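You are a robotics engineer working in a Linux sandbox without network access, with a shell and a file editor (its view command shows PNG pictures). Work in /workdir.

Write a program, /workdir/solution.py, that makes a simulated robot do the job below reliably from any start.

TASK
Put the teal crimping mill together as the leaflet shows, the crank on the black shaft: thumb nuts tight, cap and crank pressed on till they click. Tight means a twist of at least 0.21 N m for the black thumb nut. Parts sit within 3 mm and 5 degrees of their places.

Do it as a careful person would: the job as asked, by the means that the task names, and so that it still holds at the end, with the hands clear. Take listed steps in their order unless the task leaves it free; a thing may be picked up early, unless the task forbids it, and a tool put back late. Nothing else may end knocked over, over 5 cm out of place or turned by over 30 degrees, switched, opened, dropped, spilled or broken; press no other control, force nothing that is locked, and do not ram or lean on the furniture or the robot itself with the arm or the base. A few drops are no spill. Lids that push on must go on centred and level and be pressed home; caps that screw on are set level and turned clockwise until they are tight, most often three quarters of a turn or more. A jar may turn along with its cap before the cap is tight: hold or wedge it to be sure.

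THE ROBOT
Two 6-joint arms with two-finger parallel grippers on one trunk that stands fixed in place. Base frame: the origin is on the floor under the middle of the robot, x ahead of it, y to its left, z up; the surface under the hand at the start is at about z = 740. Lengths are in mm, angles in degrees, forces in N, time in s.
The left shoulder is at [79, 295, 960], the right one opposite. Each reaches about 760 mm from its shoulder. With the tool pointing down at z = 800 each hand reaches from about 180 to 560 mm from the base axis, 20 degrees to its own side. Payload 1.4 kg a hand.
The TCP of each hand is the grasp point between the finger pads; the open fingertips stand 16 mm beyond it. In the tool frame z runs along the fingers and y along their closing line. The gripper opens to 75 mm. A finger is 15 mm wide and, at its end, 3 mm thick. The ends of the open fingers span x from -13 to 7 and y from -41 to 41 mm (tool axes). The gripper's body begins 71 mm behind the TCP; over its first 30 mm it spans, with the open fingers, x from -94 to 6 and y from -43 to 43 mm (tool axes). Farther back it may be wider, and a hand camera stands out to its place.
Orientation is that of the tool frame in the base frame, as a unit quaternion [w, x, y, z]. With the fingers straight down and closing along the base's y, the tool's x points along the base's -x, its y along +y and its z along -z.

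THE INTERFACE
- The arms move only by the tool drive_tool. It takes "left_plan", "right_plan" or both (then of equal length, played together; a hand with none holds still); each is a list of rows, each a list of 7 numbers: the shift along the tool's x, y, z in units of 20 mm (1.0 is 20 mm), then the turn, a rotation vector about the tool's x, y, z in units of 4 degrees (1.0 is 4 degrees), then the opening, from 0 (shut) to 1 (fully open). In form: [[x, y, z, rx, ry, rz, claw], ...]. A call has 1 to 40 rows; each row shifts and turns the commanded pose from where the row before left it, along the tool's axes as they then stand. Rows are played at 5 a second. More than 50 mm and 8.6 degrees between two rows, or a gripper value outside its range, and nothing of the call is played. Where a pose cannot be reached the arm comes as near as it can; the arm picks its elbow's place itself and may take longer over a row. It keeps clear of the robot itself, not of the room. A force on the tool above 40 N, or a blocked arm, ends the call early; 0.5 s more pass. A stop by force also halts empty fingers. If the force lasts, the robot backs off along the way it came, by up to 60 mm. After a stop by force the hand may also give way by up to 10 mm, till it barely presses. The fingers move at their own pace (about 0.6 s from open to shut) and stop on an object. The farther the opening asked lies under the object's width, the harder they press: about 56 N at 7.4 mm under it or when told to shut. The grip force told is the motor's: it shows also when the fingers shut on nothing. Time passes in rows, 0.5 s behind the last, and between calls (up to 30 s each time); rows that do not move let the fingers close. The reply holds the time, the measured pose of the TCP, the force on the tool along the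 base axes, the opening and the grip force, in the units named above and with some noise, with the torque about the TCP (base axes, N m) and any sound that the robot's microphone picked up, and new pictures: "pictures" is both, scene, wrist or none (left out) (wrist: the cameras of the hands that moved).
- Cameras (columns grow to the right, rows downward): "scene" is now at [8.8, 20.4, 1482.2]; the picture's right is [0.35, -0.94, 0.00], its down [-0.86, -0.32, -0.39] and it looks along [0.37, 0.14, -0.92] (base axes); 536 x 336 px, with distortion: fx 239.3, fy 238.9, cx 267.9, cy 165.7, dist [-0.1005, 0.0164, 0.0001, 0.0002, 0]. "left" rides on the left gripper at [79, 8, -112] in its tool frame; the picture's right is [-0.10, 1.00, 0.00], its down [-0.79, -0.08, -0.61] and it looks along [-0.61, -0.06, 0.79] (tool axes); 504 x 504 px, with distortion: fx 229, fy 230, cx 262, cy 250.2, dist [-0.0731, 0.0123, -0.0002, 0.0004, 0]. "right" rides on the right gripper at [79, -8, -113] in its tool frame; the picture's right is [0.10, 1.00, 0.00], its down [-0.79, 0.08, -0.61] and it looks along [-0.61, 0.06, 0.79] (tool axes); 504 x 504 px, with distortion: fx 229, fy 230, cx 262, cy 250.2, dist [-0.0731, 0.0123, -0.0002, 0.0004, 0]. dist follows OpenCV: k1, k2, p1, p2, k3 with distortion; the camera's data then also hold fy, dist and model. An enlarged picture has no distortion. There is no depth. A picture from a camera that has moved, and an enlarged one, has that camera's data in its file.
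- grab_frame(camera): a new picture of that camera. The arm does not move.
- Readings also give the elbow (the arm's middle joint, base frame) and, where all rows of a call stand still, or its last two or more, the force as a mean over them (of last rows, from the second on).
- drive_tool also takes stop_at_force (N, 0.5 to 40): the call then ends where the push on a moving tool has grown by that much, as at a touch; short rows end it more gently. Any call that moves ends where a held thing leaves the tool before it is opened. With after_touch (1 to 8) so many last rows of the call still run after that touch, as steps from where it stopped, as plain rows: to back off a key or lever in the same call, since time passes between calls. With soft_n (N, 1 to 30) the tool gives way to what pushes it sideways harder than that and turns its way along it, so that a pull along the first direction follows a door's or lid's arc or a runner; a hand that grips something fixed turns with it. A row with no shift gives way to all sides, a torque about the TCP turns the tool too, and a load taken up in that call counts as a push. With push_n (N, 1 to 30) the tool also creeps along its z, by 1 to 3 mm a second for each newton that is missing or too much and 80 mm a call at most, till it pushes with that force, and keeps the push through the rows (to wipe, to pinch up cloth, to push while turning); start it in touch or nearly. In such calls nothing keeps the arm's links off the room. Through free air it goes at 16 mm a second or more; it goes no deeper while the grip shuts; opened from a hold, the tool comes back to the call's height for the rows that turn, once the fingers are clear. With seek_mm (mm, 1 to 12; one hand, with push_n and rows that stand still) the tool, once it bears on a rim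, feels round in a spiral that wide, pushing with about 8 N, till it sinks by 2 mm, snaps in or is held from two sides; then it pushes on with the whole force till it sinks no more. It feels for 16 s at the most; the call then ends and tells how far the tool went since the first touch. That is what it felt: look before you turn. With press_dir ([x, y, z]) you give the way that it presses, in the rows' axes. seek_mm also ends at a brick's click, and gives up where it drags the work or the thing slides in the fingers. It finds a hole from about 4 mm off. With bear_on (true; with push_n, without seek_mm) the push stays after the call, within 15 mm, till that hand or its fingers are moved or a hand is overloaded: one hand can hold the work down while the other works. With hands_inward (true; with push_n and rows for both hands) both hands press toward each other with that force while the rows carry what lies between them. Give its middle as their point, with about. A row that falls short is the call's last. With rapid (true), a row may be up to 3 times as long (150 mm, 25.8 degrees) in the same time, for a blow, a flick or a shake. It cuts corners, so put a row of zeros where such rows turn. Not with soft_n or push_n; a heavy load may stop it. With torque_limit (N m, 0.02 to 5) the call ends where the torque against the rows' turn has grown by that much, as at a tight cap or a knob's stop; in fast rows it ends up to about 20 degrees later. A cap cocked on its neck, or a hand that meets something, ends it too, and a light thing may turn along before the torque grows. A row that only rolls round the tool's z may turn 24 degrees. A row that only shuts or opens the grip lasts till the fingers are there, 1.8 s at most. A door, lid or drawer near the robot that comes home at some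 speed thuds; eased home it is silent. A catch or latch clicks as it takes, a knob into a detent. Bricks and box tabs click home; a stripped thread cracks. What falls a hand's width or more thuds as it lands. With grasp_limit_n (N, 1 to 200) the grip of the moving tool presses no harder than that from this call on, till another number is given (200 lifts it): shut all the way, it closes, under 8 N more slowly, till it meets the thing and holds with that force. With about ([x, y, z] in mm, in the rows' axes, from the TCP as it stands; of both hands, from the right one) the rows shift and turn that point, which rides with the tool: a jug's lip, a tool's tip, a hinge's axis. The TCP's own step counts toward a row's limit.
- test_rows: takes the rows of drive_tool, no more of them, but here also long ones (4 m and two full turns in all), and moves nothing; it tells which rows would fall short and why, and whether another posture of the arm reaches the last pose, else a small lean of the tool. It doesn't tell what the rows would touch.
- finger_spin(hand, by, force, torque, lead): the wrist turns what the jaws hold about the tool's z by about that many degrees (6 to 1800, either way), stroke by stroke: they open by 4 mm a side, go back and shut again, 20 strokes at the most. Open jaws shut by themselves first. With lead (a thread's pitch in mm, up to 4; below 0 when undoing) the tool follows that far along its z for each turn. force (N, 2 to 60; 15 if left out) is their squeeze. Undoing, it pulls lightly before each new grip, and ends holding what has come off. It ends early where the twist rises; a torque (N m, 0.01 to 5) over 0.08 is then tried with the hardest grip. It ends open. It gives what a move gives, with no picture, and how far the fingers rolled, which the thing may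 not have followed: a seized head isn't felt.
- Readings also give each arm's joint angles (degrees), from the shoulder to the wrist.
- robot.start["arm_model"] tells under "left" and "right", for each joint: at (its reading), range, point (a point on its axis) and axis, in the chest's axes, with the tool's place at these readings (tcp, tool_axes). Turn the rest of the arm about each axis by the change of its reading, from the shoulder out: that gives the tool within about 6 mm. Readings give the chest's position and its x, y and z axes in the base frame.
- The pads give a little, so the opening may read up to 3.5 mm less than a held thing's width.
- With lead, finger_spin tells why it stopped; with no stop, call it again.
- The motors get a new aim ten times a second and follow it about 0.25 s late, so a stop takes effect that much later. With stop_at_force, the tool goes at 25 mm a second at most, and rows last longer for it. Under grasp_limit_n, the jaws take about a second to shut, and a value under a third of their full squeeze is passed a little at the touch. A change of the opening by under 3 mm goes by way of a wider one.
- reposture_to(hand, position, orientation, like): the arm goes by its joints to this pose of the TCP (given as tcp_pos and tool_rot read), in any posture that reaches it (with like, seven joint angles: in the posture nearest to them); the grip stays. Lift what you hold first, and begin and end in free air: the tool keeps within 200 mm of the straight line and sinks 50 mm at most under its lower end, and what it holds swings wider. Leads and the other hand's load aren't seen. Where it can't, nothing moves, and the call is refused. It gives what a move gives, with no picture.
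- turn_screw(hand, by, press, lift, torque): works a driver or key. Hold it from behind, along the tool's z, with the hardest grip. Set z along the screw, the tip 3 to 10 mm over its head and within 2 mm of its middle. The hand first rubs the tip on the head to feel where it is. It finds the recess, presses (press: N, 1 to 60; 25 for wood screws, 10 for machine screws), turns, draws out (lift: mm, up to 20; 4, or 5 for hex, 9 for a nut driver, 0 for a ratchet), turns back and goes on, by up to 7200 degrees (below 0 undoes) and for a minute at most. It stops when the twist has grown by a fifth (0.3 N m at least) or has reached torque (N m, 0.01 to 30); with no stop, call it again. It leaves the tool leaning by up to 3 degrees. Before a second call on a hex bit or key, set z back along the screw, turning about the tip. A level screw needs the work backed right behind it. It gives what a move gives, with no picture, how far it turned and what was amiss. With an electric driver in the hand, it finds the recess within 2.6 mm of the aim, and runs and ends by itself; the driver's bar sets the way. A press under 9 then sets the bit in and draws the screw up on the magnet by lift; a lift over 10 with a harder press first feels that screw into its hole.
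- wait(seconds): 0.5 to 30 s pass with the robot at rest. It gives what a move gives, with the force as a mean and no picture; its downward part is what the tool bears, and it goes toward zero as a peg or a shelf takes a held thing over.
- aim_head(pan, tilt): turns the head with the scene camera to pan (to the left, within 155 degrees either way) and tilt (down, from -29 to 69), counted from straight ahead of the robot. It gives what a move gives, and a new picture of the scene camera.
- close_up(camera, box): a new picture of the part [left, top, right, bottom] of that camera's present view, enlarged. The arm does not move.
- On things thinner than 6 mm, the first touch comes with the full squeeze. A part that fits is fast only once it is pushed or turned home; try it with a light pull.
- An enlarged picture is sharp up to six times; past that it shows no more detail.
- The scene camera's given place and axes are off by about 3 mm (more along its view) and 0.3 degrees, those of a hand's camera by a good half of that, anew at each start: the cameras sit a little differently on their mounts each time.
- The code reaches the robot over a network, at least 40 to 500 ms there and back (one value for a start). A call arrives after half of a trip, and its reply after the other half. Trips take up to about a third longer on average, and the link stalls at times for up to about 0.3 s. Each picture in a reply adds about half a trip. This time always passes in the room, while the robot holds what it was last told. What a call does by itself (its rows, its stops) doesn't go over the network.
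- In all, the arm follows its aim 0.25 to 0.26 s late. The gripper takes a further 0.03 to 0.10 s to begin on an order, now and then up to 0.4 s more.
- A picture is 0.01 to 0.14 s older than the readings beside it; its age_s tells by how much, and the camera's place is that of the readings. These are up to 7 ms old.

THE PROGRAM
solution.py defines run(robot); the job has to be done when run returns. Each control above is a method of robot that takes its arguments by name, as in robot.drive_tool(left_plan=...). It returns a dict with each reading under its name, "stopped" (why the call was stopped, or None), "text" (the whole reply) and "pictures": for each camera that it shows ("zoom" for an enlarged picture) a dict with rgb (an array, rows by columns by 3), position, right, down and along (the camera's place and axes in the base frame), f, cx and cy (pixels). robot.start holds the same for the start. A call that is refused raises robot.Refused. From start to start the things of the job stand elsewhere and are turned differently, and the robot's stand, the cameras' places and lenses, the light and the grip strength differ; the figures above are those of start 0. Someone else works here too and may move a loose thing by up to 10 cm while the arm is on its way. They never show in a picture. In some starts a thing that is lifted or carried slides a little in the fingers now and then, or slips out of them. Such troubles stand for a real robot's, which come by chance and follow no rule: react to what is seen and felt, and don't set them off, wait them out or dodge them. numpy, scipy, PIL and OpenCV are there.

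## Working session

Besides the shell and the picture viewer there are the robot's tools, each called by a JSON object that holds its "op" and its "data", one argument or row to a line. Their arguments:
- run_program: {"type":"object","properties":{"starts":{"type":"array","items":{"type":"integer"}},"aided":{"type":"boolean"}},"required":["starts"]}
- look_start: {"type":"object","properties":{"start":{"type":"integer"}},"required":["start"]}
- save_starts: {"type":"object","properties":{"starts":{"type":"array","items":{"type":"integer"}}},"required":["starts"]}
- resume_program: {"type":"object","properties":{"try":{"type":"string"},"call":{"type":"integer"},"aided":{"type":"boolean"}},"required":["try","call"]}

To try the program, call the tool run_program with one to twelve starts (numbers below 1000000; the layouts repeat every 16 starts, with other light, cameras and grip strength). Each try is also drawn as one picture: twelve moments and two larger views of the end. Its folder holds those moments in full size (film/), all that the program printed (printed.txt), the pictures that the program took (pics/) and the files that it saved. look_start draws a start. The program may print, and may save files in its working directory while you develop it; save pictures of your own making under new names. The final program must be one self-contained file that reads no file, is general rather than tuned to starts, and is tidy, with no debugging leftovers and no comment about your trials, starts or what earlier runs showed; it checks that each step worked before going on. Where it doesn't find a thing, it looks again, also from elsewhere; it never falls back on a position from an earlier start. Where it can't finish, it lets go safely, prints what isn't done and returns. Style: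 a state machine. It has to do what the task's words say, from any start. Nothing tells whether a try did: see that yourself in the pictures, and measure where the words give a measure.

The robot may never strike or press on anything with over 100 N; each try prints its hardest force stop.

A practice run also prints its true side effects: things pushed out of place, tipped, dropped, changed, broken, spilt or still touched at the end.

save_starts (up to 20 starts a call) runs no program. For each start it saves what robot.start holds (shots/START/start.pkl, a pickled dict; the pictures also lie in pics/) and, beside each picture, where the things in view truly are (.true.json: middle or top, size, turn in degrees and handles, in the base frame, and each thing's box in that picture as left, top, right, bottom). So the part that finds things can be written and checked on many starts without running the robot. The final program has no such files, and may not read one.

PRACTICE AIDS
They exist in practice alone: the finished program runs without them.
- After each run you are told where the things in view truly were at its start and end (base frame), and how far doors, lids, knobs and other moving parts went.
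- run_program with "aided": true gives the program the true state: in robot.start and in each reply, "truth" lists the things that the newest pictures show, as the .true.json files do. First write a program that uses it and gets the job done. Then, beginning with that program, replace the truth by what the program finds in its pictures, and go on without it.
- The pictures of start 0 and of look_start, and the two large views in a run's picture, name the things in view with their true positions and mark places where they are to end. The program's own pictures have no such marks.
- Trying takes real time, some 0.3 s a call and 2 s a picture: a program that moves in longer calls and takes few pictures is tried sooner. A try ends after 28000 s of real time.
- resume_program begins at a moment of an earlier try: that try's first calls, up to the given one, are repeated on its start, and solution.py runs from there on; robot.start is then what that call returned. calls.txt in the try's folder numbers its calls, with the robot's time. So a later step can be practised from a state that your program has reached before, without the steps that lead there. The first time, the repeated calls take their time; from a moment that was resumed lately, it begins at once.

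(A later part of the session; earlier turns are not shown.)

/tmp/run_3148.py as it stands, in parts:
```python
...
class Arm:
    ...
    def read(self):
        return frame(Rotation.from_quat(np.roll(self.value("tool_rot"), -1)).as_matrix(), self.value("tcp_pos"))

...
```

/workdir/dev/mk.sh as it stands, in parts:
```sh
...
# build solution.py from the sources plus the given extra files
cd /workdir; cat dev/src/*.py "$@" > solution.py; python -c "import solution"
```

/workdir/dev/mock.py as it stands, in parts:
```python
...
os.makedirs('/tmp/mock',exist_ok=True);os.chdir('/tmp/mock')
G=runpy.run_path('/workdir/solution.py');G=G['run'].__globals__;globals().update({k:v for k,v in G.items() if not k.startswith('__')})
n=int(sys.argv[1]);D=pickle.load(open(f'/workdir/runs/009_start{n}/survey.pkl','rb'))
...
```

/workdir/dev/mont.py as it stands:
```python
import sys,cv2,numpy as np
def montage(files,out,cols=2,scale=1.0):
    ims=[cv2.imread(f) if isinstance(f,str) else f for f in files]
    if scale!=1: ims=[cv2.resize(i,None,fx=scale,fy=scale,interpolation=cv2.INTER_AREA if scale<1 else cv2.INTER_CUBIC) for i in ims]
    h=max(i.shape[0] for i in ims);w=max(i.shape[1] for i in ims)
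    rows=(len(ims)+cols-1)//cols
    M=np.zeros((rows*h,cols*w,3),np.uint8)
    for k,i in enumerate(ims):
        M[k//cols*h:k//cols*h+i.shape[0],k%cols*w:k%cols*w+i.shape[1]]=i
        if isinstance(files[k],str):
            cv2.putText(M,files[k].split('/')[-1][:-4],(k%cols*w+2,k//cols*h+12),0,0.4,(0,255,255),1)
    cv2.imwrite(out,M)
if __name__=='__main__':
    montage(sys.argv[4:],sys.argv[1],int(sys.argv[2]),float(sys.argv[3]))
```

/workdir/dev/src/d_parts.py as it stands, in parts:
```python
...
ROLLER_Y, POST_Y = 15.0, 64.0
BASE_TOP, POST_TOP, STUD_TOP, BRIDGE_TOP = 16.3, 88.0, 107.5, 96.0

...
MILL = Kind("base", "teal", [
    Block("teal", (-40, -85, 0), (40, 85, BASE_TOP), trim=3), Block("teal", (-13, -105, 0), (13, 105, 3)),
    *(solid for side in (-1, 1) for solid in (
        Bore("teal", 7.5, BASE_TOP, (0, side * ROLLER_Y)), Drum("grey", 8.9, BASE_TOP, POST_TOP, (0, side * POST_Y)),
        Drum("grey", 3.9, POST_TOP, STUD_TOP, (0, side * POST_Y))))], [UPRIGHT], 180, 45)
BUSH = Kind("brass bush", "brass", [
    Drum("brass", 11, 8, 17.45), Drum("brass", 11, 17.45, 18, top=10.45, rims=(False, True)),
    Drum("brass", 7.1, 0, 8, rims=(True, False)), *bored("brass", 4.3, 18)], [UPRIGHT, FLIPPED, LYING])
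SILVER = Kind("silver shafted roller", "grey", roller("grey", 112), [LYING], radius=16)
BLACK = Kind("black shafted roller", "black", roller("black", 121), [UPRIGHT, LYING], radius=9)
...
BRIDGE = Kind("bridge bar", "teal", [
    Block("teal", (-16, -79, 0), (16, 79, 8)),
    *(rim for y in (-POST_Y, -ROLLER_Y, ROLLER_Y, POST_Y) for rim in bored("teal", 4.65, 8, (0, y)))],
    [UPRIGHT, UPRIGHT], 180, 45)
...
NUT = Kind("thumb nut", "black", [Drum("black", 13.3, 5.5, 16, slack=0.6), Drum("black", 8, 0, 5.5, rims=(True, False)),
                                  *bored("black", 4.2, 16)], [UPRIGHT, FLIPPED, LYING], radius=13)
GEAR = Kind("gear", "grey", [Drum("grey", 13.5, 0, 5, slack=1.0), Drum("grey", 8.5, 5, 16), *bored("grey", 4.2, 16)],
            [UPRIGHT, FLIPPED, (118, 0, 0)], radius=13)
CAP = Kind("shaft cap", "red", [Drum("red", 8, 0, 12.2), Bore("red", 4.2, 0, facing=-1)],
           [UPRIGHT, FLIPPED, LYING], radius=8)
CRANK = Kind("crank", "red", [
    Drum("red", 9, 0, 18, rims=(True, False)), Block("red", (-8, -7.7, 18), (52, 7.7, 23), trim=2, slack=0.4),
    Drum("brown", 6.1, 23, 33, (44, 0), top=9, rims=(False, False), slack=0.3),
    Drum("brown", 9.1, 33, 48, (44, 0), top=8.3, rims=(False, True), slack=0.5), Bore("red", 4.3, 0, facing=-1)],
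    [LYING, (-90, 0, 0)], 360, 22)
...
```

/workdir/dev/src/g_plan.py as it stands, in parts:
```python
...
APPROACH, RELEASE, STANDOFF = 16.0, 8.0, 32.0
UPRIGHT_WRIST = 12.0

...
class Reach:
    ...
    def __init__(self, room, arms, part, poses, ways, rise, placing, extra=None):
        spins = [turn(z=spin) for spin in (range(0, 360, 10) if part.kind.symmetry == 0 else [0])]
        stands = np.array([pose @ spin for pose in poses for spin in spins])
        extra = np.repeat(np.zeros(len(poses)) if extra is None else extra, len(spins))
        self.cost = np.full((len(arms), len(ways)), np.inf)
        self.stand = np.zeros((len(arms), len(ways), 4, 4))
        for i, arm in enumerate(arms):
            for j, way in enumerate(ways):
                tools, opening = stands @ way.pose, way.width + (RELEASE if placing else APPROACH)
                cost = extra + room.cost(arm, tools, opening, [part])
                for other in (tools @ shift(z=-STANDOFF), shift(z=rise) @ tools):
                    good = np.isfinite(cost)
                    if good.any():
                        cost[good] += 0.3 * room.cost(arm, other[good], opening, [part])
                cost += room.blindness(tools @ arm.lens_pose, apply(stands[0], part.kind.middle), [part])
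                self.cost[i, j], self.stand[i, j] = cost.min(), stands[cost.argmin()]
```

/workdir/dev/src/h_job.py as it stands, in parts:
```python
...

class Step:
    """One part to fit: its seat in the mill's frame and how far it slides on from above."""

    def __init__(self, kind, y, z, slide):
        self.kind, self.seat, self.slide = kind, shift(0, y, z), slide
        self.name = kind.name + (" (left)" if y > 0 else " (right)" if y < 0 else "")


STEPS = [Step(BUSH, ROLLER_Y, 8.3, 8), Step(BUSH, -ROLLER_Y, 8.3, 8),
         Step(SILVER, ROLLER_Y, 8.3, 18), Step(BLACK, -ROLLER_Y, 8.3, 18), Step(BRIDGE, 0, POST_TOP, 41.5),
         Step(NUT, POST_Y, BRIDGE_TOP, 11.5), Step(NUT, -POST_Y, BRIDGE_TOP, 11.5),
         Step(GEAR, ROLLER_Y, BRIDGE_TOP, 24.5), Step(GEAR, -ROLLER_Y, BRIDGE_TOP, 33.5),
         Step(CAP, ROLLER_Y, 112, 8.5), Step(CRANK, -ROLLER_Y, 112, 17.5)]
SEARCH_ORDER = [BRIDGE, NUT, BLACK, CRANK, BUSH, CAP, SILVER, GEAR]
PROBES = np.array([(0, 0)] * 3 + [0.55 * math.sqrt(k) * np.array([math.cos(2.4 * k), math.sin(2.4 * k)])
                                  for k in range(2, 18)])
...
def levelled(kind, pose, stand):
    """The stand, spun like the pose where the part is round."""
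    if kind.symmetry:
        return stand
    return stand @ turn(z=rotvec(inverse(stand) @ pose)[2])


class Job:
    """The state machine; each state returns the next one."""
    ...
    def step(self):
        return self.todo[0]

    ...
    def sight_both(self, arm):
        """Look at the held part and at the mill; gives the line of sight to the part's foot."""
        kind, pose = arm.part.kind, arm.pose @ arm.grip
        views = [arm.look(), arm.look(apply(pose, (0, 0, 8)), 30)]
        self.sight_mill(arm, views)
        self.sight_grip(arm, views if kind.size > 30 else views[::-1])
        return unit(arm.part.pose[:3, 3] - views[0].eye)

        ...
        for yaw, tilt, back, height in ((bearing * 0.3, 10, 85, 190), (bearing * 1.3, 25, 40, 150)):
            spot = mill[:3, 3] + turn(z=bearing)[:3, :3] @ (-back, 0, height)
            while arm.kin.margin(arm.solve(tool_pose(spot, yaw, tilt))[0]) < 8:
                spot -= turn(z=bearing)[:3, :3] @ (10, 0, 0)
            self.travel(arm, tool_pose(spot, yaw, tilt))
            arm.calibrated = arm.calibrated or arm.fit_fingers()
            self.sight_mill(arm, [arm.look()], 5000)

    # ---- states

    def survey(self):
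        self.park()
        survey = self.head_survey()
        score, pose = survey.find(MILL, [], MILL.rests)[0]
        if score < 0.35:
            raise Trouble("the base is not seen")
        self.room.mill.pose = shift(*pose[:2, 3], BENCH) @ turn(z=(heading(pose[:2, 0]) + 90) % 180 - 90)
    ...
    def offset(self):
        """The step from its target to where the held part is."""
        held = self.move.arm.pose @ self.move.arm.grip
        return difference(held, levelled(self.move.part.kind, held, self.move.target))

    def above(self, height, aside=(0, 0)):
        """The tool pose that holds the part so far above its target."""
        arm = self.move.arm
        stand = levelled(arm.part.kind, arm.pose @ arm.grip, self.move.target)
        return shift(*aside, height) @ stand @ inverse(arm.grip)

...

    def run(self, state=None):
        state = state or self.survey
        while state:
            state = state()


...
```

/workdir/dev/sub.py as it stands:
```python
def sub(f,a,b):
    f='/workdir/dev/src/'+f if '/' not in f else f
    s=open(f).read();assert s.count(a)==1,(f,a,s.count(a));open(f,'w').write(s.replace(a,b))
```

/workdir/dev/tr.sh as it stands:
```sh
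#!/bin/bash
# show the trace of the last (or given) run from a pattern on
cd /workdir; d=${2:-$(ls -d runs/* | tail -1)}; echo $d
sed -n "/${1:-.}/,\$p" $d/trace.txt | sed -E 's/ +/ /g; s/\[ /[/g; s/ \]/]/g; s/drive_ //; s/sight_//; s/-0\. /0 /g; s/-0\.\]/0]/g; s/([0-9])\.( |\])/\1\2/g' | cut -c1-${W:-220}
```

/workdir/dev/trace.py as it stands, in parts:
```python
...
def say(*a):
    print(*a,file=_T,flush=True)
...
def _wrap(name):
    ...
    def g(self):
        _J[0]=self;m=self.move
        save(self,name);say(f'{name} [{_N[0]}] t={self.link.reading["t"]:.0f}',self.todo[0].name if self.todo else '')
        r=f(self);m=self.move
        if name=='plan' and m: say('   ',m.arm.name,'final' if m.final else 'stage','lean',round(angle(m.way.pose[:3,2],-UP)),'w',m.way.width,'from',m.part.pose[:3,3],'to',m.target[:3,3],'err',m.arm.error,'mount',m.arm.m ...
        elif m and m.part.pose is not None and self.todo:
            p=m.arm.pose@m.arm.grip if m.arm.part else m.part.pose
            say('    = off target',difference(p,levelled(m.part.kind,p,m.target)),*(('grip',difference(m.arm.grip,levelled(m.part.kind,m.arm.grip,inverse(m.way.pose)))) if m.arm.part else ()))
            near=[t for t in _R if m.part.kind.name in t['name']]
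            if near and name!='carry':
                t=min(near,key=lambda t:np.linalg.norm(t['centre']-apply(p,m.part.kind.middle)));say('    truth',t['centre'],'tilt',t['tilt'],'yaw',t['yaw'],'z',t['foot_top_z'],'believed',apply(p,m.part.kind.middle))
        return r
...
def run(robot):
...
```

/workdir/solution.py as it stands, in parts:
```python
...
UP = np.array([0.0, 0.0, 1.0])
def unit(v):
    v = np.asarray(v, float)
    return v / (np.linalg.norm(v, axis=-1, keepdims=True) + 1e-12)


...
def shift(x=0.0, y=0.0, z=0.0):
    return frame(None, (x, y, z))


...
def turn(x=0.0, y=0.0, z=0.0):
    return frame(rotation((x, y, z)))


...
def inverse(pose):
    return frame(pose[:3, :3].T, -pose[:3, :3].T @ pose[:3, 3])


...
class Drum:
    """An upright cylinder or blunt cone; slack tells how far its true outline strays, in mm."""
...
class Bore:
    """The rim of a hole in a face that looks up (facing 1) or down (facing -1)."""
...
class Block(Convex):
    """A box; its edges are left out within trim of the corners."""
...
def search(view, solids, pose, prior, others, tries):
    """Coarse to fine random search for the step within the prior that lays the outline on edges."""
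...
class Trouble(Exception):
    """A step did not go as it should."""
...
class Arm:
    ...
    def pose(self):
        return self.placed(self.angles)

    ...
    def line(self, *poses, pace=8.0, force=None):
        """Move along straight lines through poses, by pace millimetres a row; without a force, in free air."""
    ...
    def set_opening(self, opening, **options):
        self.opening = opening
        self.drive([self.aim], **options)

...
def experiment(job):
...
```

View /tmp/m.jpg

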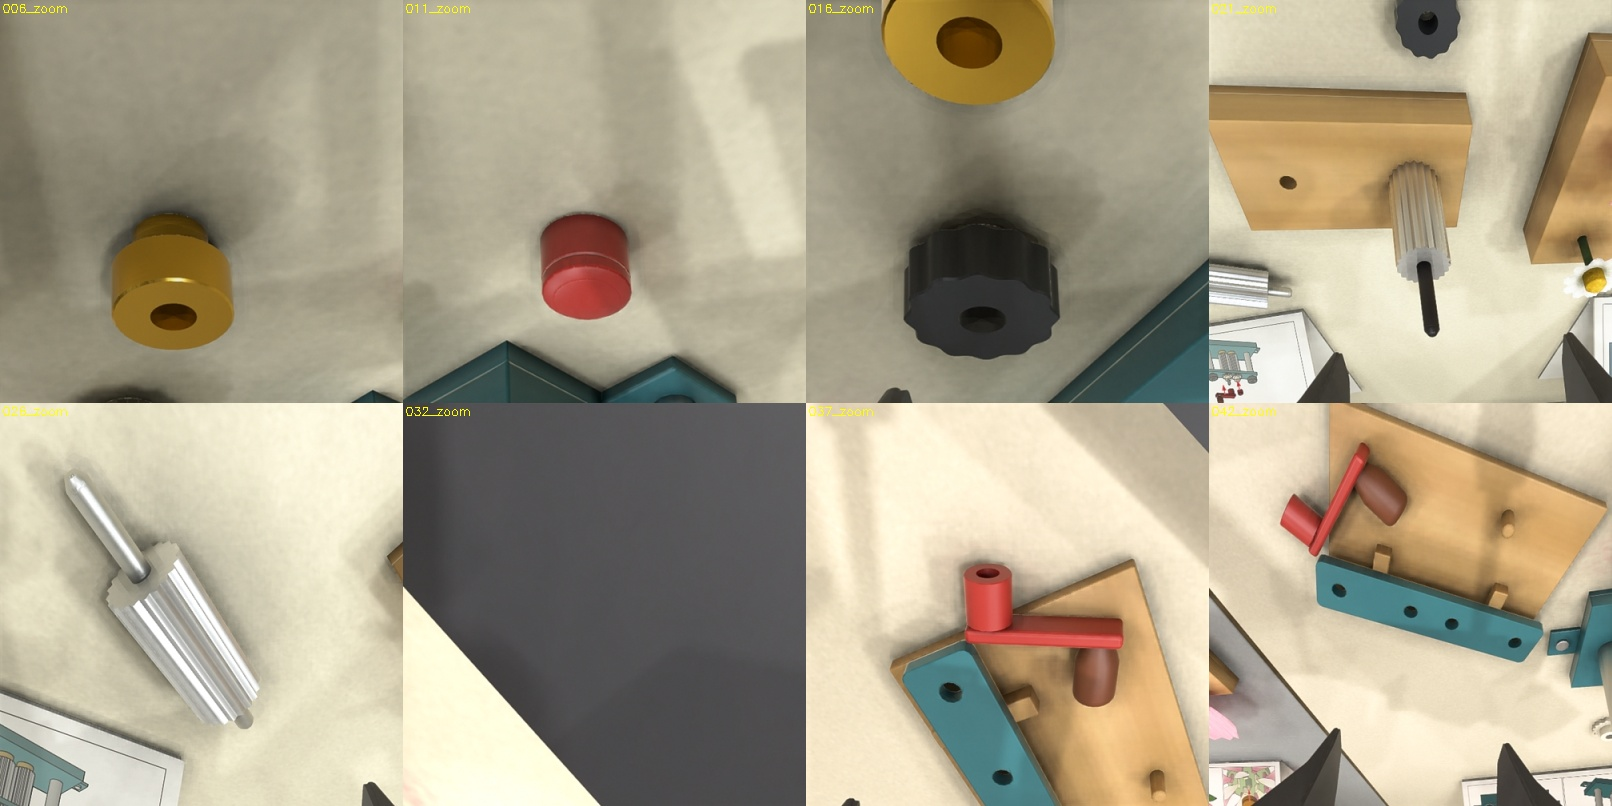

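```bash
cd /workdir; python - <<'E'
import sys;sys.path.insert(0,'dev')
from sub import sub
sub('d_parts.py','BASE_TOP, POST_TOP, STUD_TOP, BRIDGE_TOP = 16.3, 88.0, 107.5, 96.0','BASE_TOP, POST_TOP, STUD_TOP, BRIDGE_TOP, BUSH_SEAT = 16.0, 87.0, 106.5, 95.0, 8.0')
sub('d_parts.py','''Block("teal", (-40, -85, 0), (40, 85, BASE_TOP), trim=3), Block("teal", (-13, -105, 0), (13, 105, 3)),''','''Block("teal", (-40.1, -85, 0.1), (40.1, 85, 15.8), trim=3), Block("teal", (-12.3, -105.5, 0), (12.3, 105.5, 2.7)),''')
sub('d_parts.py','''Bore("teal", 7.5, BASE_TOP, (0, side * ROLLER_Y)), Drum("grey", 8.9, BASE_TOP, POST_TOP, (0, side * POST_Y)),
        Drum("grey", 3.9, POST_TOP, STUD_TOP, (0, side * POST_Y))))]''','''Bore("teal", 7.45, BASE_TOP, (0, side * ROLLER_Y)), Drum("grey", 8.94, BASE_TOP, POST_TOP, (0, side * POST_Y)),
        Drum("grey", 3.9, POST_TOP, STUD_TOP - 1, (0, side * POST_Y))))]''')
s=open('dev/src/h_job.py').read()
a=s.index('class Step:');b=s.index('SEARCH_ORDER =')
s=s[:a]+'''class Step:
    """One part to fit: its seat in the mill's frame and how far it slides on from above."""

    def __init__(self, kind, y, z, slide):
        self.kind, self.seat, self.slide = kind, shift(0, y, z), slide
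        self.name = kind.name + (" (left)" if y > 0 else " (right)" if y < 0 else "")


STEPS = [Step(BUSH, ROLLER_Y, BUSH_SEAT, 8), Step(BUSH, -ROLLER_Y, BUSH_SEAT, 8),
         Step(SILVER, ROLLER_Y, BUSH_SEAT, 18), Step(BLACK, -ROLLER_Y, BUSH_SEAT, 18), Step(BRIDGE, 0, POST_TOP, 42),
         Step(NUT, POST_Y, BRIDGE_TOP, 11.5), Step(NUT, -POST_Y, BRIDGE_TOP, 11.5),
         Step(GEAR, ROLLER_Y, BRIDGE_TOP, 25), Step(GEAR, -ROLLER_Y, BRIDGE_TOP, 34),
         Step(CAP, ROLLER_Y, 112, 8), Step(CRANK, -ROLLER_Y, 112, 17)]
'''+s[b:]
a=s.index('PROBES =');b=s.index('EXACT =')
s=s[:a]+'''PROBES = [(0, 0), (0, 0), (1.5, 0), (-1.5, 0), (0, 1.3), (0, -1.3), (3, 0), (-3, 0)]
'''+s[b:]
a=s.index('    def above(self');b=s.index('    def run(self, state')
s=s[:a]+'''    def axes(self):
        """Level directions: away from the hand's camera, and along the closing line."""
        ahead = unit(np.cross(self.move.target[:3, :3] @ self.move.way.pose[:3, 1], UP))
        return np.array([ahead, np.cross(UP, ahead)])

    def above(self, height, aside=(0, 0), tip=0.0):
        """The tool pose that holds the part so far above its target, tipped forward about the edge of its foot."""
        arm, axes = self.move.arm, self.axes()
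        stand = levelled(arm.part.kind, arm.pose @ arm.grip, self.move.target)
        edge = stand[:3, 3] + 7 * axes[0]
        place = edge + np.array(aside) @ axes + height * UP
        return shift(*place) @ turn(*tip * axes[1]) @ shift(*-edge) @ stand @ inverse(arm.grip)

    def line_up(self):
        arm, slide = self.move.arm, self.step.slide
        for _ in range(3):
            self.sight_both(arm)
            far = np.linalg.norm(self.offset() * [1, 1, 0, 2, 2, 1]) > 6
            arm.line(self.above(slide + 10), pace=4)
            if not far:
                break
        return self.insert

    def hook_in(self, aside):
        """Dip the edge of a blunt foot into the hole, push it to the far wall and straighten up."""
        arm, slide, back = self.move.arm, self.step.slide, np.array(aside) - (2, 0)
        arm.line(self.above(slide + 9, back, TIPPED), self.above(slide + 5, back, TIPPED), pace=3)
        self.sight_both(arm)
        arm.line(self.above(slide + 2.5, back, TIPPED), pace=2)
        arm.line(self.above(slide - 1, back, TIPPED), pace=1, force=0 * UP)
        arm.line(*[self.above(slide - 1.5, back, TIPPED)] * 3, force=-3 * UP)
        arm.line(self.above(slide - 1.5, aside, TIPPED), pace=0.5, force=self.axes()[0] - 3 * UP)
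        arm.line(self.above(slide - 1.5, aside, -3), pace=1, force=self.axes()[0] - 3 * UP)

    def sink(self, aside):
        """Lower the part with a light push for as long as it follows."""
        arm, goal = self.move.arm, self.step.slide
        while goal > 0:
            goal = max(min(goal, self.offset()[2]) - 8, 0)
            arm.line(self.above(goal, aside), pace=1.5, force=-2.5 * UP)
            say('      sink', goal, self.offset())
            if self.offset()[2] > goal + 3:
                break

    def insert(self):
        arm, slide = self.move.arm, self.step.slide
        for aside in PROBES:
            if self.step.kind is BUSH:
                self.hook_in(aside)
            elif self.offset()[2] > slide:
                arm.line(self.above(slide + 6, aside), pace=2)
                self.sight_both(arm)
                arm.line(self.above(slide + 3, aside), pace=1.5)
                arm.line(self.above(slide - 3, aside), pace=1, force=0 * UP)
            self.sink(aside)
            self.sight_both(arm)
            miss = self.offset()
            say('      miss', miss)
            if miss[2] < 2.5:
                return self.release
            arm.line(self.above(miss[2] + 7, self.axes()[:, :2] @ miss[:2]), pace=2, force=0 * UP)
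        raise Trouble(f"the {arm.part.kind.name} does not go into its place")

    def release(self):
        move, arm = self.move, self.move.arm
        arm.line(arm.pose, arm.pose, force=0 * UP)
        arm.set_opening(move.way.width + RELEASE)
        arm.part, arm.astray = None, True
        arm.line(arm.pose @ shift(z=-STANDOFF), pace=5)
        move.part.pose, move.part.fitted = move.target, True
        self.done.append(self.todo.pop(0))
        return self.plan

'''+s[b:]
open('dev/src/h_job.py','w').write(s)
sub('g_plan.py','UPRIGHT_WRIST = 12.0','UPRIGHT_WRIST, TIPPED = 12.0, 12.0')
sub('g_plan.py','''                for other in (tools @ shift(z=-STANDOFF), shift(z=rise) @ tools):
''','''                others = [tools @ shift(z=-STANDOFF), shift(z=rise) @ tools]
                if placing and part.kind is BUSH:
                    others.append(shift(z=7) @ tools @ turn(y=TIPPED))
                for other in others:
''')
E
cat > /tmp/stop.py <<'E'
STOP=5
_plan0=Job.plan
def _plan(self):
    return None if len(self.done)>=STOP else _plan0(self)
Job.plan=_plan
E
cat > dev/dbgmk.sh <<'E'
#!/bin/bash
# usage: [STOP=n] dbgmk.sh [state-pickle] [experiment.py]  -> traced solution.py
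cd /workdir; python - "$@" <<'P'
import sys,re,glob,os
src=''.join(open(f).read() for f in sorted(glob.glob('dev/src/*.py')))
states=re.findall(r'    def (\w+)\(self\):',src[src.index('# ---- states'):])
states=[s for s in states if 'return self.'+s+'\n' in src or s=='survey' or re.search(r'(else|return) self\.'+s+r'( if|\n)',src)]
res=repr('/workdir/'+sys.argv[1]) if len(sys.argv)>1 and sys.argv[1]!='-' else None
open('solution.py','w').write(src+f'\nSTATES={states}\nRESUME={res}\nSTOP={os.environ.get("STOP",99)}\n'+(open(sys.argv[2]).read() if len(sys.argv)>2 else '')+open('dev/trace.py').read())
P
python -m py_compile solution.py
E
python - <<'E'
import sys;sys.path.insert(0,'dev')
from sub import sub
sub('dev/trace.py',"        r=f(self);m=self.move\n","        if name=='plan' and len(self.done)>=STOP: return None\n        r=f(self);m=self.move\n")
E
STOP=5 dev/dbgmk.sh
```

```text
(no output)
```

{"op": "run_program", "data": {
  "starts": [1],
  "aided": true
}}

```text
start 1: the program ran to its end; ended at 241 s after 152 calls; force stops 0; side effects: rib idle is still touched; picture: runs/022_start1/film.png
truly, at the start (base frame, mm): brass bush middle [375.0, 348.0, 749.0], turned 104.0 degrees; silver shafted roller middle [279.0, 211.0, 754.0], turned 151.0 degrees; nylon gear middle [312.0, -57.0, 748.0], turned 68.0 degrees; brass bush middle [593.0, 41.0, 749.0], turned 128.0 degrees; black shafted roller middle [523.0, 290.0, 808.0], turned -64.0 degrees; nylon gear middle [421.0, -97.0, 748.0], turned -76.0 degrees; bridge bar middle [546.0, -179.0, 762.0], turned -97.0 degrees; black thumb nut middle [309.0, 82.0, 748.0], turned 67.0 degrees; black thumb nut middle [388.0, 51.0, 748.0], turned 175.0 degrees; red shaft cap middle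 [401.0, 125.0, 746.0], turned 85.0 degrees; red crank middle [302.0, -197.0, 749.0], turned -1.0 degrees; roller block middle [538.0, 258.0, 753.0], turned -64.0 degrees; parts board middle [520.0, -175.0, 752.0], turned -97.0 degrees; pink crepe daisy middle [463.0, 460.0, 781.0], turned -90.0 degrees; large petal middle [354.0, -410.0, 767.0], turned 0.0 degrees; name plate middle [348.0, 515.0, 769.0], turned -90.0 degrees
truly, at the end (base frame, mm): brass bush middle [478.0, 55.0, 757.0], turned -37.0 degrees; silver shafted roller middle [482.0, 56.0, 818.0], turned 102.0 degrees; nylon gear middle [312.0, -57.0, 748.0], turned 68.0 degrees; brass bush middle [478.0, 25.0, 757.0], turned 33.0 degrees; black shafted roller middle [523.0, 290.0, 808.0], turned -64.0 degrees; nylon gear middle [421.0, -97.0, 748.0], turned -76.0 degrees; bridge bar middle [546.0, -179.0, 762.0], turned -97.0 degrees; black thumb nut middle [309.0, 82.0, 748.0], turned 67.0 degrees; black thumb nut middle [388.0, 51.0, 748.0], turned 175.0 degrees; red shaft cap middle [401.0, 125.0, 746.0], turned 85.0 degrees; red crank middle [302.0, -197.0, 749.0], turned -1.0 degrees; roller block middle [538.0, 258.0, 753.0], turned -64.0 degrees; parts board middle [520.0, -175.0, 752.0], turned -97.0 degrees; leaflet middle [764.0, 65.0, 873.0], turned -97.0 degrees; large petal middle [354.0, -480.0, 767.0], turned 0.0 degrees; large petal middle [354.0, -550.0, 767.0], turned 0.0 degrees
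crashed
```

```bash
cd /workdir; dev/tr.sh | grep -v '^ [0-9]* [lr] n' | cut -c1-200
```

```text
runs/022_start1
survey [0] t=0 brass bush (left)
 002 aim_he r n0 {'pan': 0, 'tilt': 60} F [-0.4 0.6 -0.7] w 75.1
plan [8] t=5 brass bush (left)
 010_1 fit_fingers sup 0.92 n84 d [2.5 -0.6 -1.6 0 0 0]
 011_1 mill sup 0.77 n315 d [0.3 -11.5 1.7 -2.5 0.6 1]
 013_1 mill sup 0.75 n379 d [1.6 -0.1 0.5 -0.3 -0.2 0.2]
 left final lean 0 w 22 from [372.8 351.1 740] to [475.8 57.2 748] err [0.7 0 0.4 0.5 2.4 -0.7 0.2 0.1 1.4 -0.4 -0.2 0 0.2 0.1 -0.1] mount [-2.2 -0.2 2]
approach [13] t=43 brass bush (left)
 015_1 part sup 0.62 n95 d [-2.3 1.6 -1.4 0.1 -0.1 3.1]
 017_1 part sup 0.68 n95 d [0.1 -0.1 0.3 0 -0.2 0.3]
 = off target [-104.2 294.6 -8 0 -0.1 0]
 truth [375.0, 348.0, 749.0] tilt 0 yaw 104.0 z [740.0, 758.0] believed [371.6 351.8 749]
grasp [19] t=53 brass bush (left)
 022_1 grip sup 0.80 n70 d [0.4 -0.9 -0.5 0.1 0 0]
 022_2 grip sup 0.79 n70 d [0.4 -0.8 -0.5 0.6 -0.1 0]
 = off target [-104.2 295.3 21.3 0 -0.1 0] grip [-1 -0.2 -0.4 -0.1 -0.1 0]
 truth [375.0, 350.0, 779.0] tilt 0 yaw 105.0 z [770.0, 788.0] believed [371.6 352.5 778.3]
carry [22] t=56 brass bush (left)
 = off target [-0.1 -2.5 22.5 -0.1 0 0] grip [-1 -0.2 -0.4 -0.1 -0.1 0]
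line_up [23] t=64 brass bush (left)
 025_1 mill sup 0.67 n278 d [-0.5 0.3 0.5 0.1 0 0]
 025_2 grip sup 0.86 n140 d [0 -0.1 -0.1 0 0 0]
 025_3 grip sup 0.87 n140 d [-0.1 -0.1 -0.2 0 0.1 0]
 = off target [-0.2 0.4 17.8 0.1 0 0] grip [-1.1 -0.2 -0.3 0 -0.1 0]
 truth [479.0, 56.0, 775.0] tilt 1 yaw -37.0 z [766.0, 785.0] believed [475.6 57.7 774.8]
insert [26] t=66 brass bush (left)
 029_1 mill sup 0.79 n233 d [-0.8 -1.5 0.8 0.1 0.1 -0.3]
 029_2 grip sup 0.84 n140 d [0 0.1 0.1 0 0 0]
 029_3 grip sup 0.84 n140 d [0 0.1 0.1 0 0 0]
 sink 0 [-2.9 -1.6 1 0.1 0.3 0]
 037_1 mill sup 0.66 n228 d [-0.8 -0.6 0.3 0 0 -0.1]
 037_2 grip sup 0.78 n132 d [0.1 0.1 0.1 0 0 0]
 037_3 grip sup 0.77 n132 d [0.2 0 0.2 -0.2 -0.3 0]
 miss [-1 -0.8 0.5 0.1 0.1 0]
 = off target [-1 -0.8 0.5 0.1 0.1 0] grip [-0.9 -0.2 -0.6 -0.1 -0.1 0]
 truth [478.0, 55.0, 759.0] tilt 1 yaw -36.0 z [750.0, 768.0] believed [474.8 56.4 757.5]
release [37] t=79 brass bush (left)
 = off target [0 0 0 0 0 0]
 truth [478.0, 55.0, 757.0] tilt 0 yaw -36.0 z [748.0, 766.0] believed [475.8 57.2 757]
plan [40] t=84 brass bush (right)
 left final lean 32 w 22 from [591.4 42.9 740] to [475.9 27.2 748] err [0.8 -0.1 0.5 0.5 2.3 -0.6 2 0.4 1.3 0.7 0.7 -0.5 0 0 0.1] mount [-2.2 -0.2 2]
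approach [40] t=84 brass bush (right)
 042_1 part sup 0.74 n102 d [3.4 0.1 -0.5 0 -0.6 -3.8]
 045_1 part sup 0.71 n103 d [0.5 -1.5 1.3 -0.2 -0.3 0.1]
 = off target [118 14.8 -7.9 -0.1 -0.3 0]
 truth [593.0, 41.0, 749.0] tilt 0 yaw 128.0 z [740.0, 758.0] believed [593.8 42 749.1]
grasp [47] t=98 brass bush (right)
 050_1 grip sup 0.72 n80 d [-0.2 0.5 -0.5 0 0 0]
 050_2 grip sup 0.74 n80 d [-0.3 0.6 -0.4 0.1 0.1 0]
 = off target [116.4 15.7 18.6 0.1 0 0] grip [0.5 -0.1 1 -0.2 0.1 0.1]
 truth [591.0, 41.0, 775.0] tilt 0 yaw 128.0 z [766.0, 784.0] believed [592.3 42.9 775.6]
carry [50] t=101 brass bush (right)
 = off target [2.6 0.8 22.6 0.2 -0.5 0] grip [0.5 -0.1 1 -0.2 0.1 0.1]
line_up [51] t=107 brass bush (right)
 053_1 mill sup 0.81 n407 d [-1.1 -0.3 0.2 -0.2 0.3 0.1]
 053_2 grip sup 0.82 n160 d [-0.1 -0.2 -0.2 0 0 0]
 053_3 grip sup 0.83 n160 d [-0.1 -0.2 -0.2 0.1 0.1 0]
 = off target [1 -0.5 18.1 0.1 -0.1 0] grip [0.4 -0.2 1.3 -0.2 0.1 0.1]
 truth [481.0, 27.0, 776.0] tilt 1 yaw 33.0 z [767.0, 785.0] believed [476.9 26.7 775.1]
insert [54] t=109 brass bush (right)
 057_1 mill sup 0.85 n390 d [-1.2 -2.3 0.5 0 0 -0.2]
 057_2 grip sup 0.80 n160 d [0.1 0.2 0.2 0 0 0]
 057_3 grip sup 0.79 n160 d [0.1 0.3 0.2 0.1 0 0]
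 sink 0 [-1.7 -0.4 -1.5 -0.1 0.5 0]
 065_1 mill sup 0.81 n371 d [-0.3 0.5 -0.4 0 0.2 0.1]
 065_2 grip sup 0.77 n106 d [0.1 0.4 0.2 0 0 0]
 065_3 grip sup 0.75 n106 d [0.2 0.6 0.3 0.1 -0.2 0]
 miss [-0.7 -1.5 -0.8 0 0 0]
 = off target [-0.7 -1.5 -0.8 0 0 0] grip [0.8 -0.1 0.6 -0.2 0.2 0.1]
 truth [478.0, 26.0, 757.0] tilt 0 yaw 33.0 z [748.0, 766.0] believed [475.1 25.7 756.2]
release [65] t=124 brass bush (right)
 = off target [0 0 0 0 0 0]
 truth [478.0, 25.0, 757.0] tilt 0 yaw 33.0 z [748.0, 766.0] believed [475.9 27.2 757]
plan [68] t=129 silver shafted roller (left)
 left final lean 60 w 28.4 from [249.5 164.6 754.2] to [475.8 57.2 748] err [0.6 0 0.4 0.7 2.3 -0.8 1.4 -0.4 1.2 0.4 0.2 0.1 0.1 -0.2 0] mount [-2.2 -0.2 2]
approach [68] t=129 silver shafted roller (left)
 070_1 part sup 0.72 n105 d [-4.3 -0.4 0.7 -0.1 0.1 0]
 070_2 part sup 0.68 n104 d [-4.3 -0.4 0.9 0 0 -0.1]
 = off target [-228.8 107.4 6.2 -62.1 66.9 28.4]
 truth [279.0, 211.0, 754.0] tilt 90 yaw 151.0 z [740.0, 769.0] believed [274.2 213.6 754.2]
grasp [72] t=142 silver shafted roller (left)
 075_1 grip sup 0.58 n77 d [0.9 -1.3 -1.1 0 0 0.1]
 075_2 grip sup 0.62 n74 d [1.3 -0.8 -4.2 4 -1.7 0.4]
 = off target [-227.4 106.2 30.6 -60.9 61.7 26.5] grip [-1.5 0.6 3.4 0.2 -4.5 -0.5]
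 truth [281.0, 210.0, 783.0] tilt 90 yaw 150.0 z [768.0, 797.0] believed [275.4 212.3 782.8]
carry [75] t=145 silver shafted roller (left)
 = off target [0.2 -2.1 32.5 -0.1 0 0] grip [-1.5 0.6 3.4 0.2 -4.5 -0.5]
line_up [77] t=153 silver shafted roller (left)
 079_1 mill sup 0.81 n599 d [0.4 -1.4 1.1 -0.2 0 0.3]
 079_2 grip sup 0.72 n117 d [-5.4 -1.4 1.1 0.2 0.1 0]
 079_3 grip sup 0.72 n113 d [-5.7 -1.4 1.1 0.4 0.4 0]
 = off target [-0.8 0.3 27.2 0.3 0.2 0] grip [0.8 0.1 -1.8 0.1 -4.4 -0.3]
 truth [483.0, 54.0, 830.0] tilt 5 yaw 100.0 z [773.0, 887.0] believed [475.2 57.3 831.2]
insert [80] t=155 silver shafted roller (left)
 083_1 mill sup 0.77 n561 d [1.4 1.7 -0.1 -0.1 -0.1 0.3]
 083_2 grip sup 0.77 n115 d [-0.7 -0.1 0.3 0.1 -0.1 0]
 083_3 grip sup 0.77 n115 d [-0.6 -0.1 0.5 0.2 -1 0]
 sink 10 [5 -3.5 18.6 -0.8 -1.4 0]
 088_1 mill sup 0.61 n553 d [-0.6 -0.2 -1.3 0 0 -0.1]
 088_2 grip sup 0.70 n115 d [0 0 -0.1 0 0 0]
 088_3 grip sup 0.73 n115 d [2 0.2 0.3 0.5 -4.4 0]
 miss [8.7 -2.6 20.3 -0.3 -5.8 0.1]
 092_1 mill sup 0.82 n598 d [0 -1.4 1.6 -0.1 0 0]
 092_2 grip sup 0.63 n115 d [-0.5 0 0.4 0 0.1 0]
 092_3 grip sup 0.72 n115 d [-2.2 -0.3 0.1 -0.6 4.1 0]
 sink 10 [3.8 -2 19 -0.3 -1.3 0]
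 097_1 mill sup 0.70 n548 d [0 0.8 -1.6 -0.1 0 0.1]
 097_2 grip sup 0.69 n115 d [0.1 0 -0.2 0 0 0]
 097_3 grip sup 0.72 n115 d [1.3 0.1 0.4 0.2 -2.7 0]
 miss [5.9 -2.5 20.6 0 -4 0]
 101_1 mill sup 0.79 n592 d [0.6 -0.8 1.8 -0.1 -0.1 0.1]
 101_2 grip sup 0.77 n115 d [-0.5 -0.1 0.1 0 0 0]
 101_3 grip sup 0.77 n115 d [-0.6 -0.1 0.1 0 0.8 0]
 sink 10 [6 -1.8 19.2 -0.4 -1.1 0]
 106_1 mill sup 0.68 n555 d [-0.9 0.1 -1.8 0.1 0.2 0]
 106_2 grip sup 0.77 n115 d [0.7 0.1 -0.3 0 0 0]
 106_3 grip sup 0.75 n115 d [0.9 0.1 -0.4 -0.1 0.6 0]
 miss [8.1 -1.9 20.5 -0.4 -1.3 0]
 110_1 mill sup 0.77 n557 d [0.6 -0.8 2.1 -0.2 0.1 0.1]
 110_2 grip sup 0.77 n115 d [-1.1 -0.1 0.5 0 0 0]
 110_3 grip sup 0.75 n115 d [-1.5 -0.2 0.4 -0.2 0.8 0]
 sink 10 [2.7 -2 19.2 -0.4 -0.7 0]
 115_1 mill sup 0.78 n556 d [-0.3 1.4 -1.8 0.1 0 0.1]
 115_2 grip sup 0.76 n115 d [0.8 0.1 -0.3 0 0 0]
 115_3 grip sup 0.75 n115 d [0.6 0 -0.3 -0.1 0.6 0]
 miss [4.2 -3.4 20.7 -0.5 -0.8 0]
 119_1 mill sup 0.76 n535 d [1.3 0.1 1.7 -0.1 -0.1 0.1]
 119_2 grip sup 0.70 n114 d [-1.5 -0.2 0.4 0 0 0]
 119_3 grip sup 0.72 n115 d [-2.1 -0.3 0.3 -0.1 1.2 0]
 sink 10 [4.4 -0.5 19.2 -0.4 -1.2 0]
 124_1 mill sup 0.66 n544 d [-1.1 -0.5 -1.7 0 0 -0.1]
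 124_2 grip sup 0.73 n114 d [2.8 0.3 -0.7 -0.1 0 0]
 124_3 grip sup 0.77 n115 d [3.1 0.4 -0.7 -0.1 -0.6 0.1]
 miss [8.9 0.4 20.2 -0.4 -1.2 0]
 128_1 mill sup 0.77 n548 d [0.4 -0.9 1.7 -0.1 -0.1 0.1]
 128_2 grip sup 0.72 n114 d [0 0 -0.1 0 0 0]
 128_3 grip sup 0.72 n112 d [-2 -0.3 -0.4 -0.4 3.1 0]
 sink 10 [2.9 -0.8 18.1 0 -0.9 0]
 133_1 mill sup 0.63 n544 d [0.2 1.7 -1.5 0.1 0.1 0.2]
 133_2 grip sup 0.75 n112 d [-0.5 -0.1 0 0 0 0]
 133_3 grip sup 0.74 n115 d [0.3 0 1.2 0.6 -4.2 -0.1]
 miss [3.7 -2.1 20.8 0.6 -5.1 0.1]
 137_1 mill sup 0.79 n565 d [1.1 0.2 1.5 -0.1 -0.1 0.2]
 137_2 grip sup 0.77 n115 d [0.5 0.1 -0.2 0 0 0]
 137_3 grip sup 0.73 n115 d [0.1 0 -0.6 -0.3 1.6 0]
 sink 10 [7.4 -0.9 19.2 -0.3 -0.8 0]
 142_1 mill sup 0.68 n551 d [-0.5 0.4 -1.7 0 0.1 -0.1]
 142_2 grip sup 0.77 n115 d [0.1 0 -0.1 0 0 0]
 142_3 grip sup 0.71 n115 d [0.3 0 -0.2 -0.2 0.6 0]
 miss [8.6 -1.3 20.7 -0.4 -0.9 0]
 146_1 mill sup 0.79 n534 d [-0.5 -1.7 2 -0.1 -0.1 -0.1]
 146_2 grip sup 0.73 n115 d [-0.8 -0.1 0.2 -0.1 0 0]
 146_3 grip sup 0.74 n115 d [-0.9 -0.2 0.1 -0.3 1 0]
 sink 6.649703025645067 [-3.5 0.6 11.3 0.6 0.1 0]
 151_1 mill sup 0.67 n505 d [0.2 1.2 -1.6 0 0 0]
 151_2 grip sup 0.73 n91 d [-0.1 0 -0.1 0 0 0]
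 151_3 grip sup 0.76 n89 d [-1.9 -0.3 -0.5 -0.4 3.3 0]
 miss [-4.7 -0.7 12.4 0.1 3.4 0]
Traceback (most recent call last):
 File "solution.py", line 1633, in run
 else: Job(robot).run()
 ~~~~~~~~~~~~~~^^
 File "solution.py", line 1552, in run
 state = state()
 File "solution.py", line 1598, in g
 r=f(self);m=self.move
 File "solution.py", line 1537, in insert
 raise Trouble(f"the {arm.part.kind.name} does not go into its place")
dbgmod.Trouble: the silver shafted roller does not go into its place
```

```bash
cd /workdir; d=runs/022_start1; python dev/mont.py /tmp/m.jpg 3 1.0 $d/ov/075_2_sight_grip.jpg $d/ov/079_1_sight_mill.jpg $d/ov/079_3_sight_grip.jpg $d/pics/083_zoom.png $d/pics/087_left.png $d/pics/088_zoom.png
```

```text
[ WARN:0@0.030] global loadsave.cpp:275 findDecoder imread_('runs/022_start1/pics/083_zoom.png'): can't open/read file: check file path/integrity
[ WARN:0@0.030] global loadsave.cpp:275 findDecoder imread_('runs/022_start1/pics/087_left.png'): can't open/read file: check file path/integrity
[ WARN:0@0.030] global loadsave.cpp:275 findDecoder imread_('runs/022_start1/pics/088_zoom.png'): can't open/read file: check file path/integrity
Traceback (most recent call last):
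  File "/workdir/dev/mont.py", line 14, in <module>
    montage(sys.argv[4:],sys.argv[1],int(sys.argv[2]),float(sys.argv[3]))
    ~~~~~~~^^^^^^^^^^^^^^^^^^^^^^^^^^^^^^^^^^^^^^^^^^^^^^^^^^^^^^^^^^^^^^
  File "/workdir/dev/mont.py", line 5, in montage
    h=max(i.shape[0] for i in ims);w=max(i.shape[1] for i in ims)
  File "/workdir/dev/mont.py", line 5, in <genexpr>
    h=max(i.shape[0] for i in ims);w=max(i.shape[1] for i in ims)
          ^^^^^^^
AttributeError: 'NoneType' object has no attribute 'shape'
```

View /tmp/m.jpg

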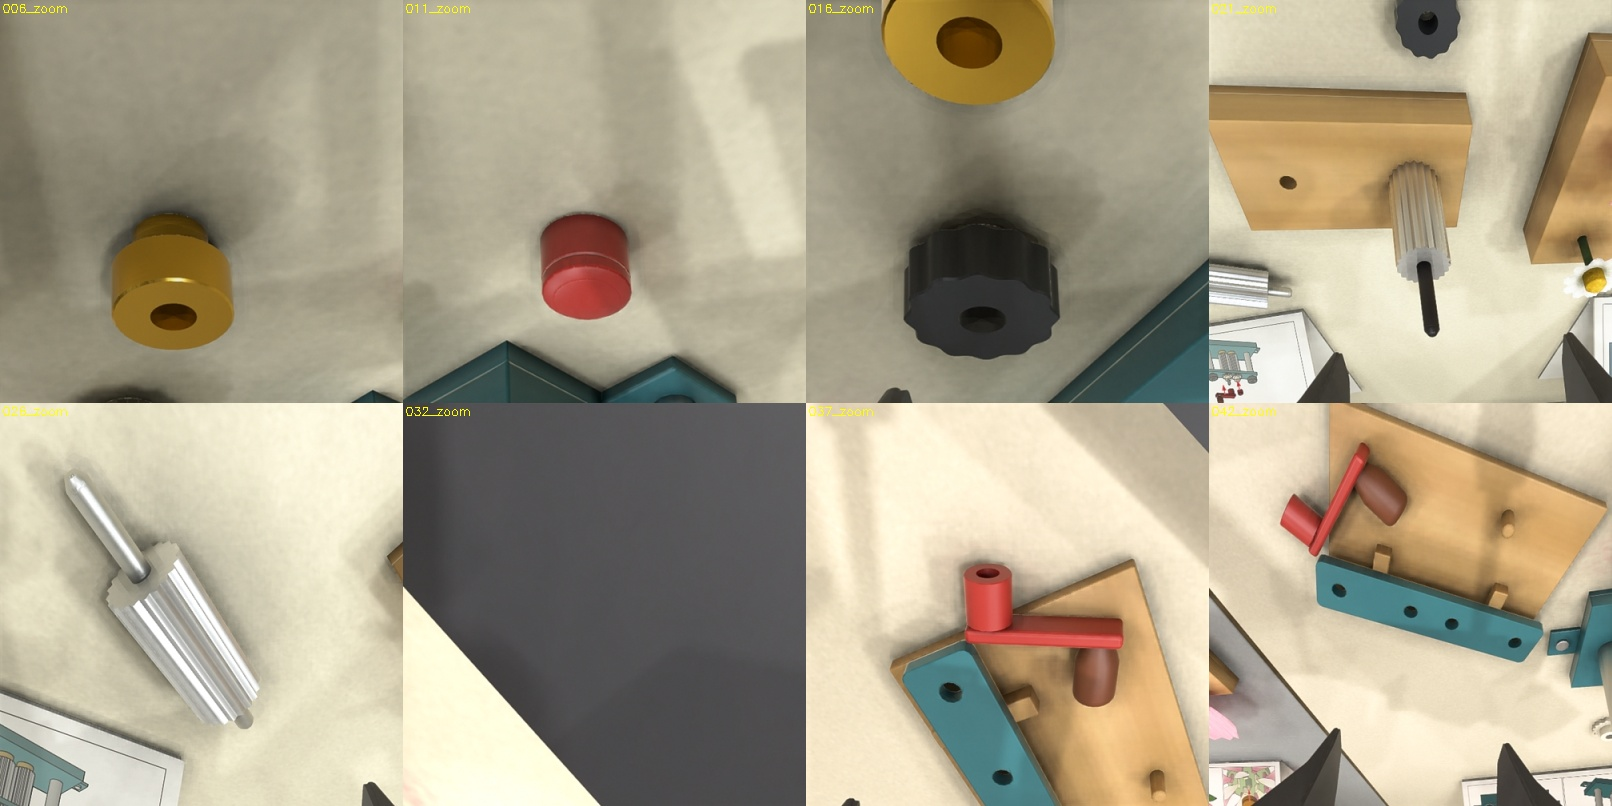

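```bash
cd /workdir; d=runs/022_start1; ls $d/pics | grep png | tr '\n' ' '; python dev/mont.py /tmp/m.jpg 3 1.0 $d/ov/075_2_sight_grip.jpg $d/ov/079_1_sight_mill.jpg $d/ov/079_3_sight_grip.jpg $d/ov/070_1_sight_part.jpg $d/ov/088_1_sight_mill.jpg $d/ov/151_3_sight_grip.jpg
```

```text
000_left.png 000_right.png 000_scene.png 002_scene.png 003_zoom.png 004_zoom.png 005_zoom.png 006_zoom.png 007_zoom.png 008_zoom.png 011_zoom.png 012_left.png 014_left.png 017_zoom.png 019_zoom.png 025_zoom.png 028_left.png 029_zoom.png 032_left.png 033_zoom.png 042_left.png 043_zoom.png 050_zoom.png 053_zoom.png 059_zoom.png 062_left.png 063_zoom.png 066_left.png 067_zoom.png 076_left.png 077_zoom.png 084_zoom.png 089_zoom.png 093_left.png 094_zoom.png 097_left.png 098_zoom.png 103_left.png 104_zoom.png 107_left.png 108_zoom.png 113_left.png 114_zoom.png 117_left.png 118_zoom.png 123_left.png 124_zoom.png 127_left.png 128_zoom.png 133_left.png 134_zoom.png 137_left.png 138_zoom.png 143_left.png 144_zoom.png 147_left.png 148_zoom.png 153_left.png 154_zoom.png 157_left.png 158_zoom.png 163_left.png 164_zoom.png 167_left.png 168_zoom.png 173_left.png 174_zoom.png 
```

View /tmp/m.jpg

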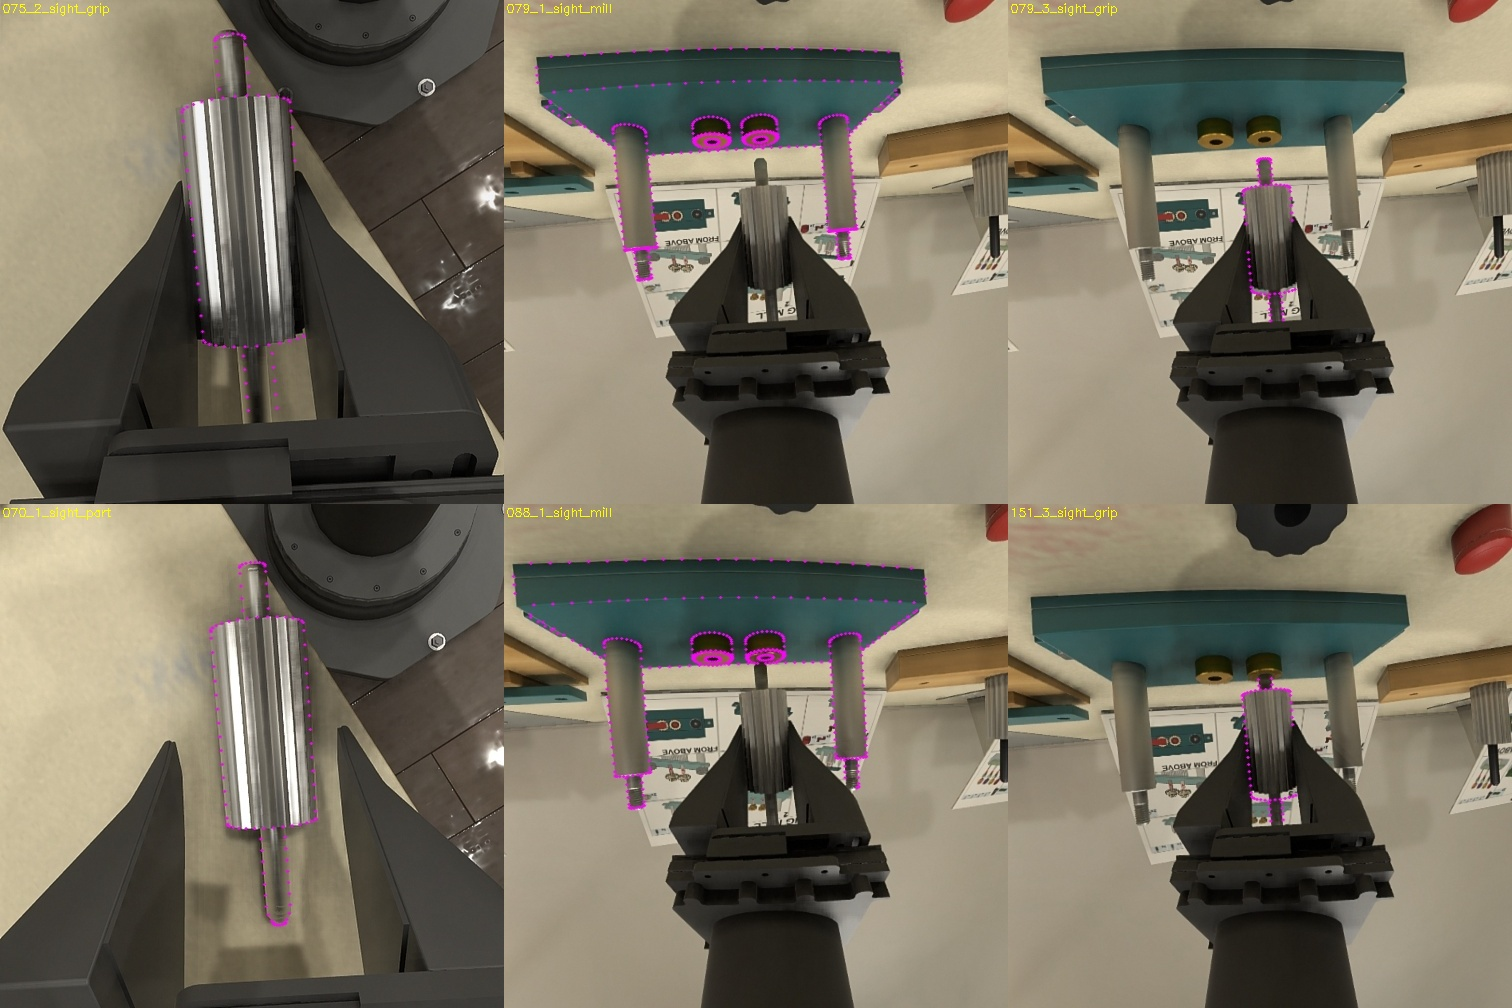

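```bash
cd /workdir; d=runs/022_start1; python dev/mont.py /tmp/m.jpg 3 1.0 $d/pics/{089,094,098,104,164,174}_zoom.png; sed -n 85,105p $d/calls.txt | cut -c1-150
```

```text
85 160.7 s drive_tool
86 162.9 s drive_tool
87 163.0 s grab_frame
88 163.1 s close_up
89 165.8 s drive_tool
90 167.6 s drive_tool
91 167.7 s grab_frame
92 167.9 s close_up
93 170.3 s drive_tool
94 172.3 s drive_tool
95 174.3 s drive_tool
96 174.4 s grab_frame
97 174.5 s close_up
98 176.8 s drive_tool
99 178.0 s drive_tool
100 178.2 s grab_frame
101 178.3 s close_up
102 180.5 s drive_tool
103 182.3 s drive_tool
104 184.5 s drive_tool
105 184.6 s grab_frame
```

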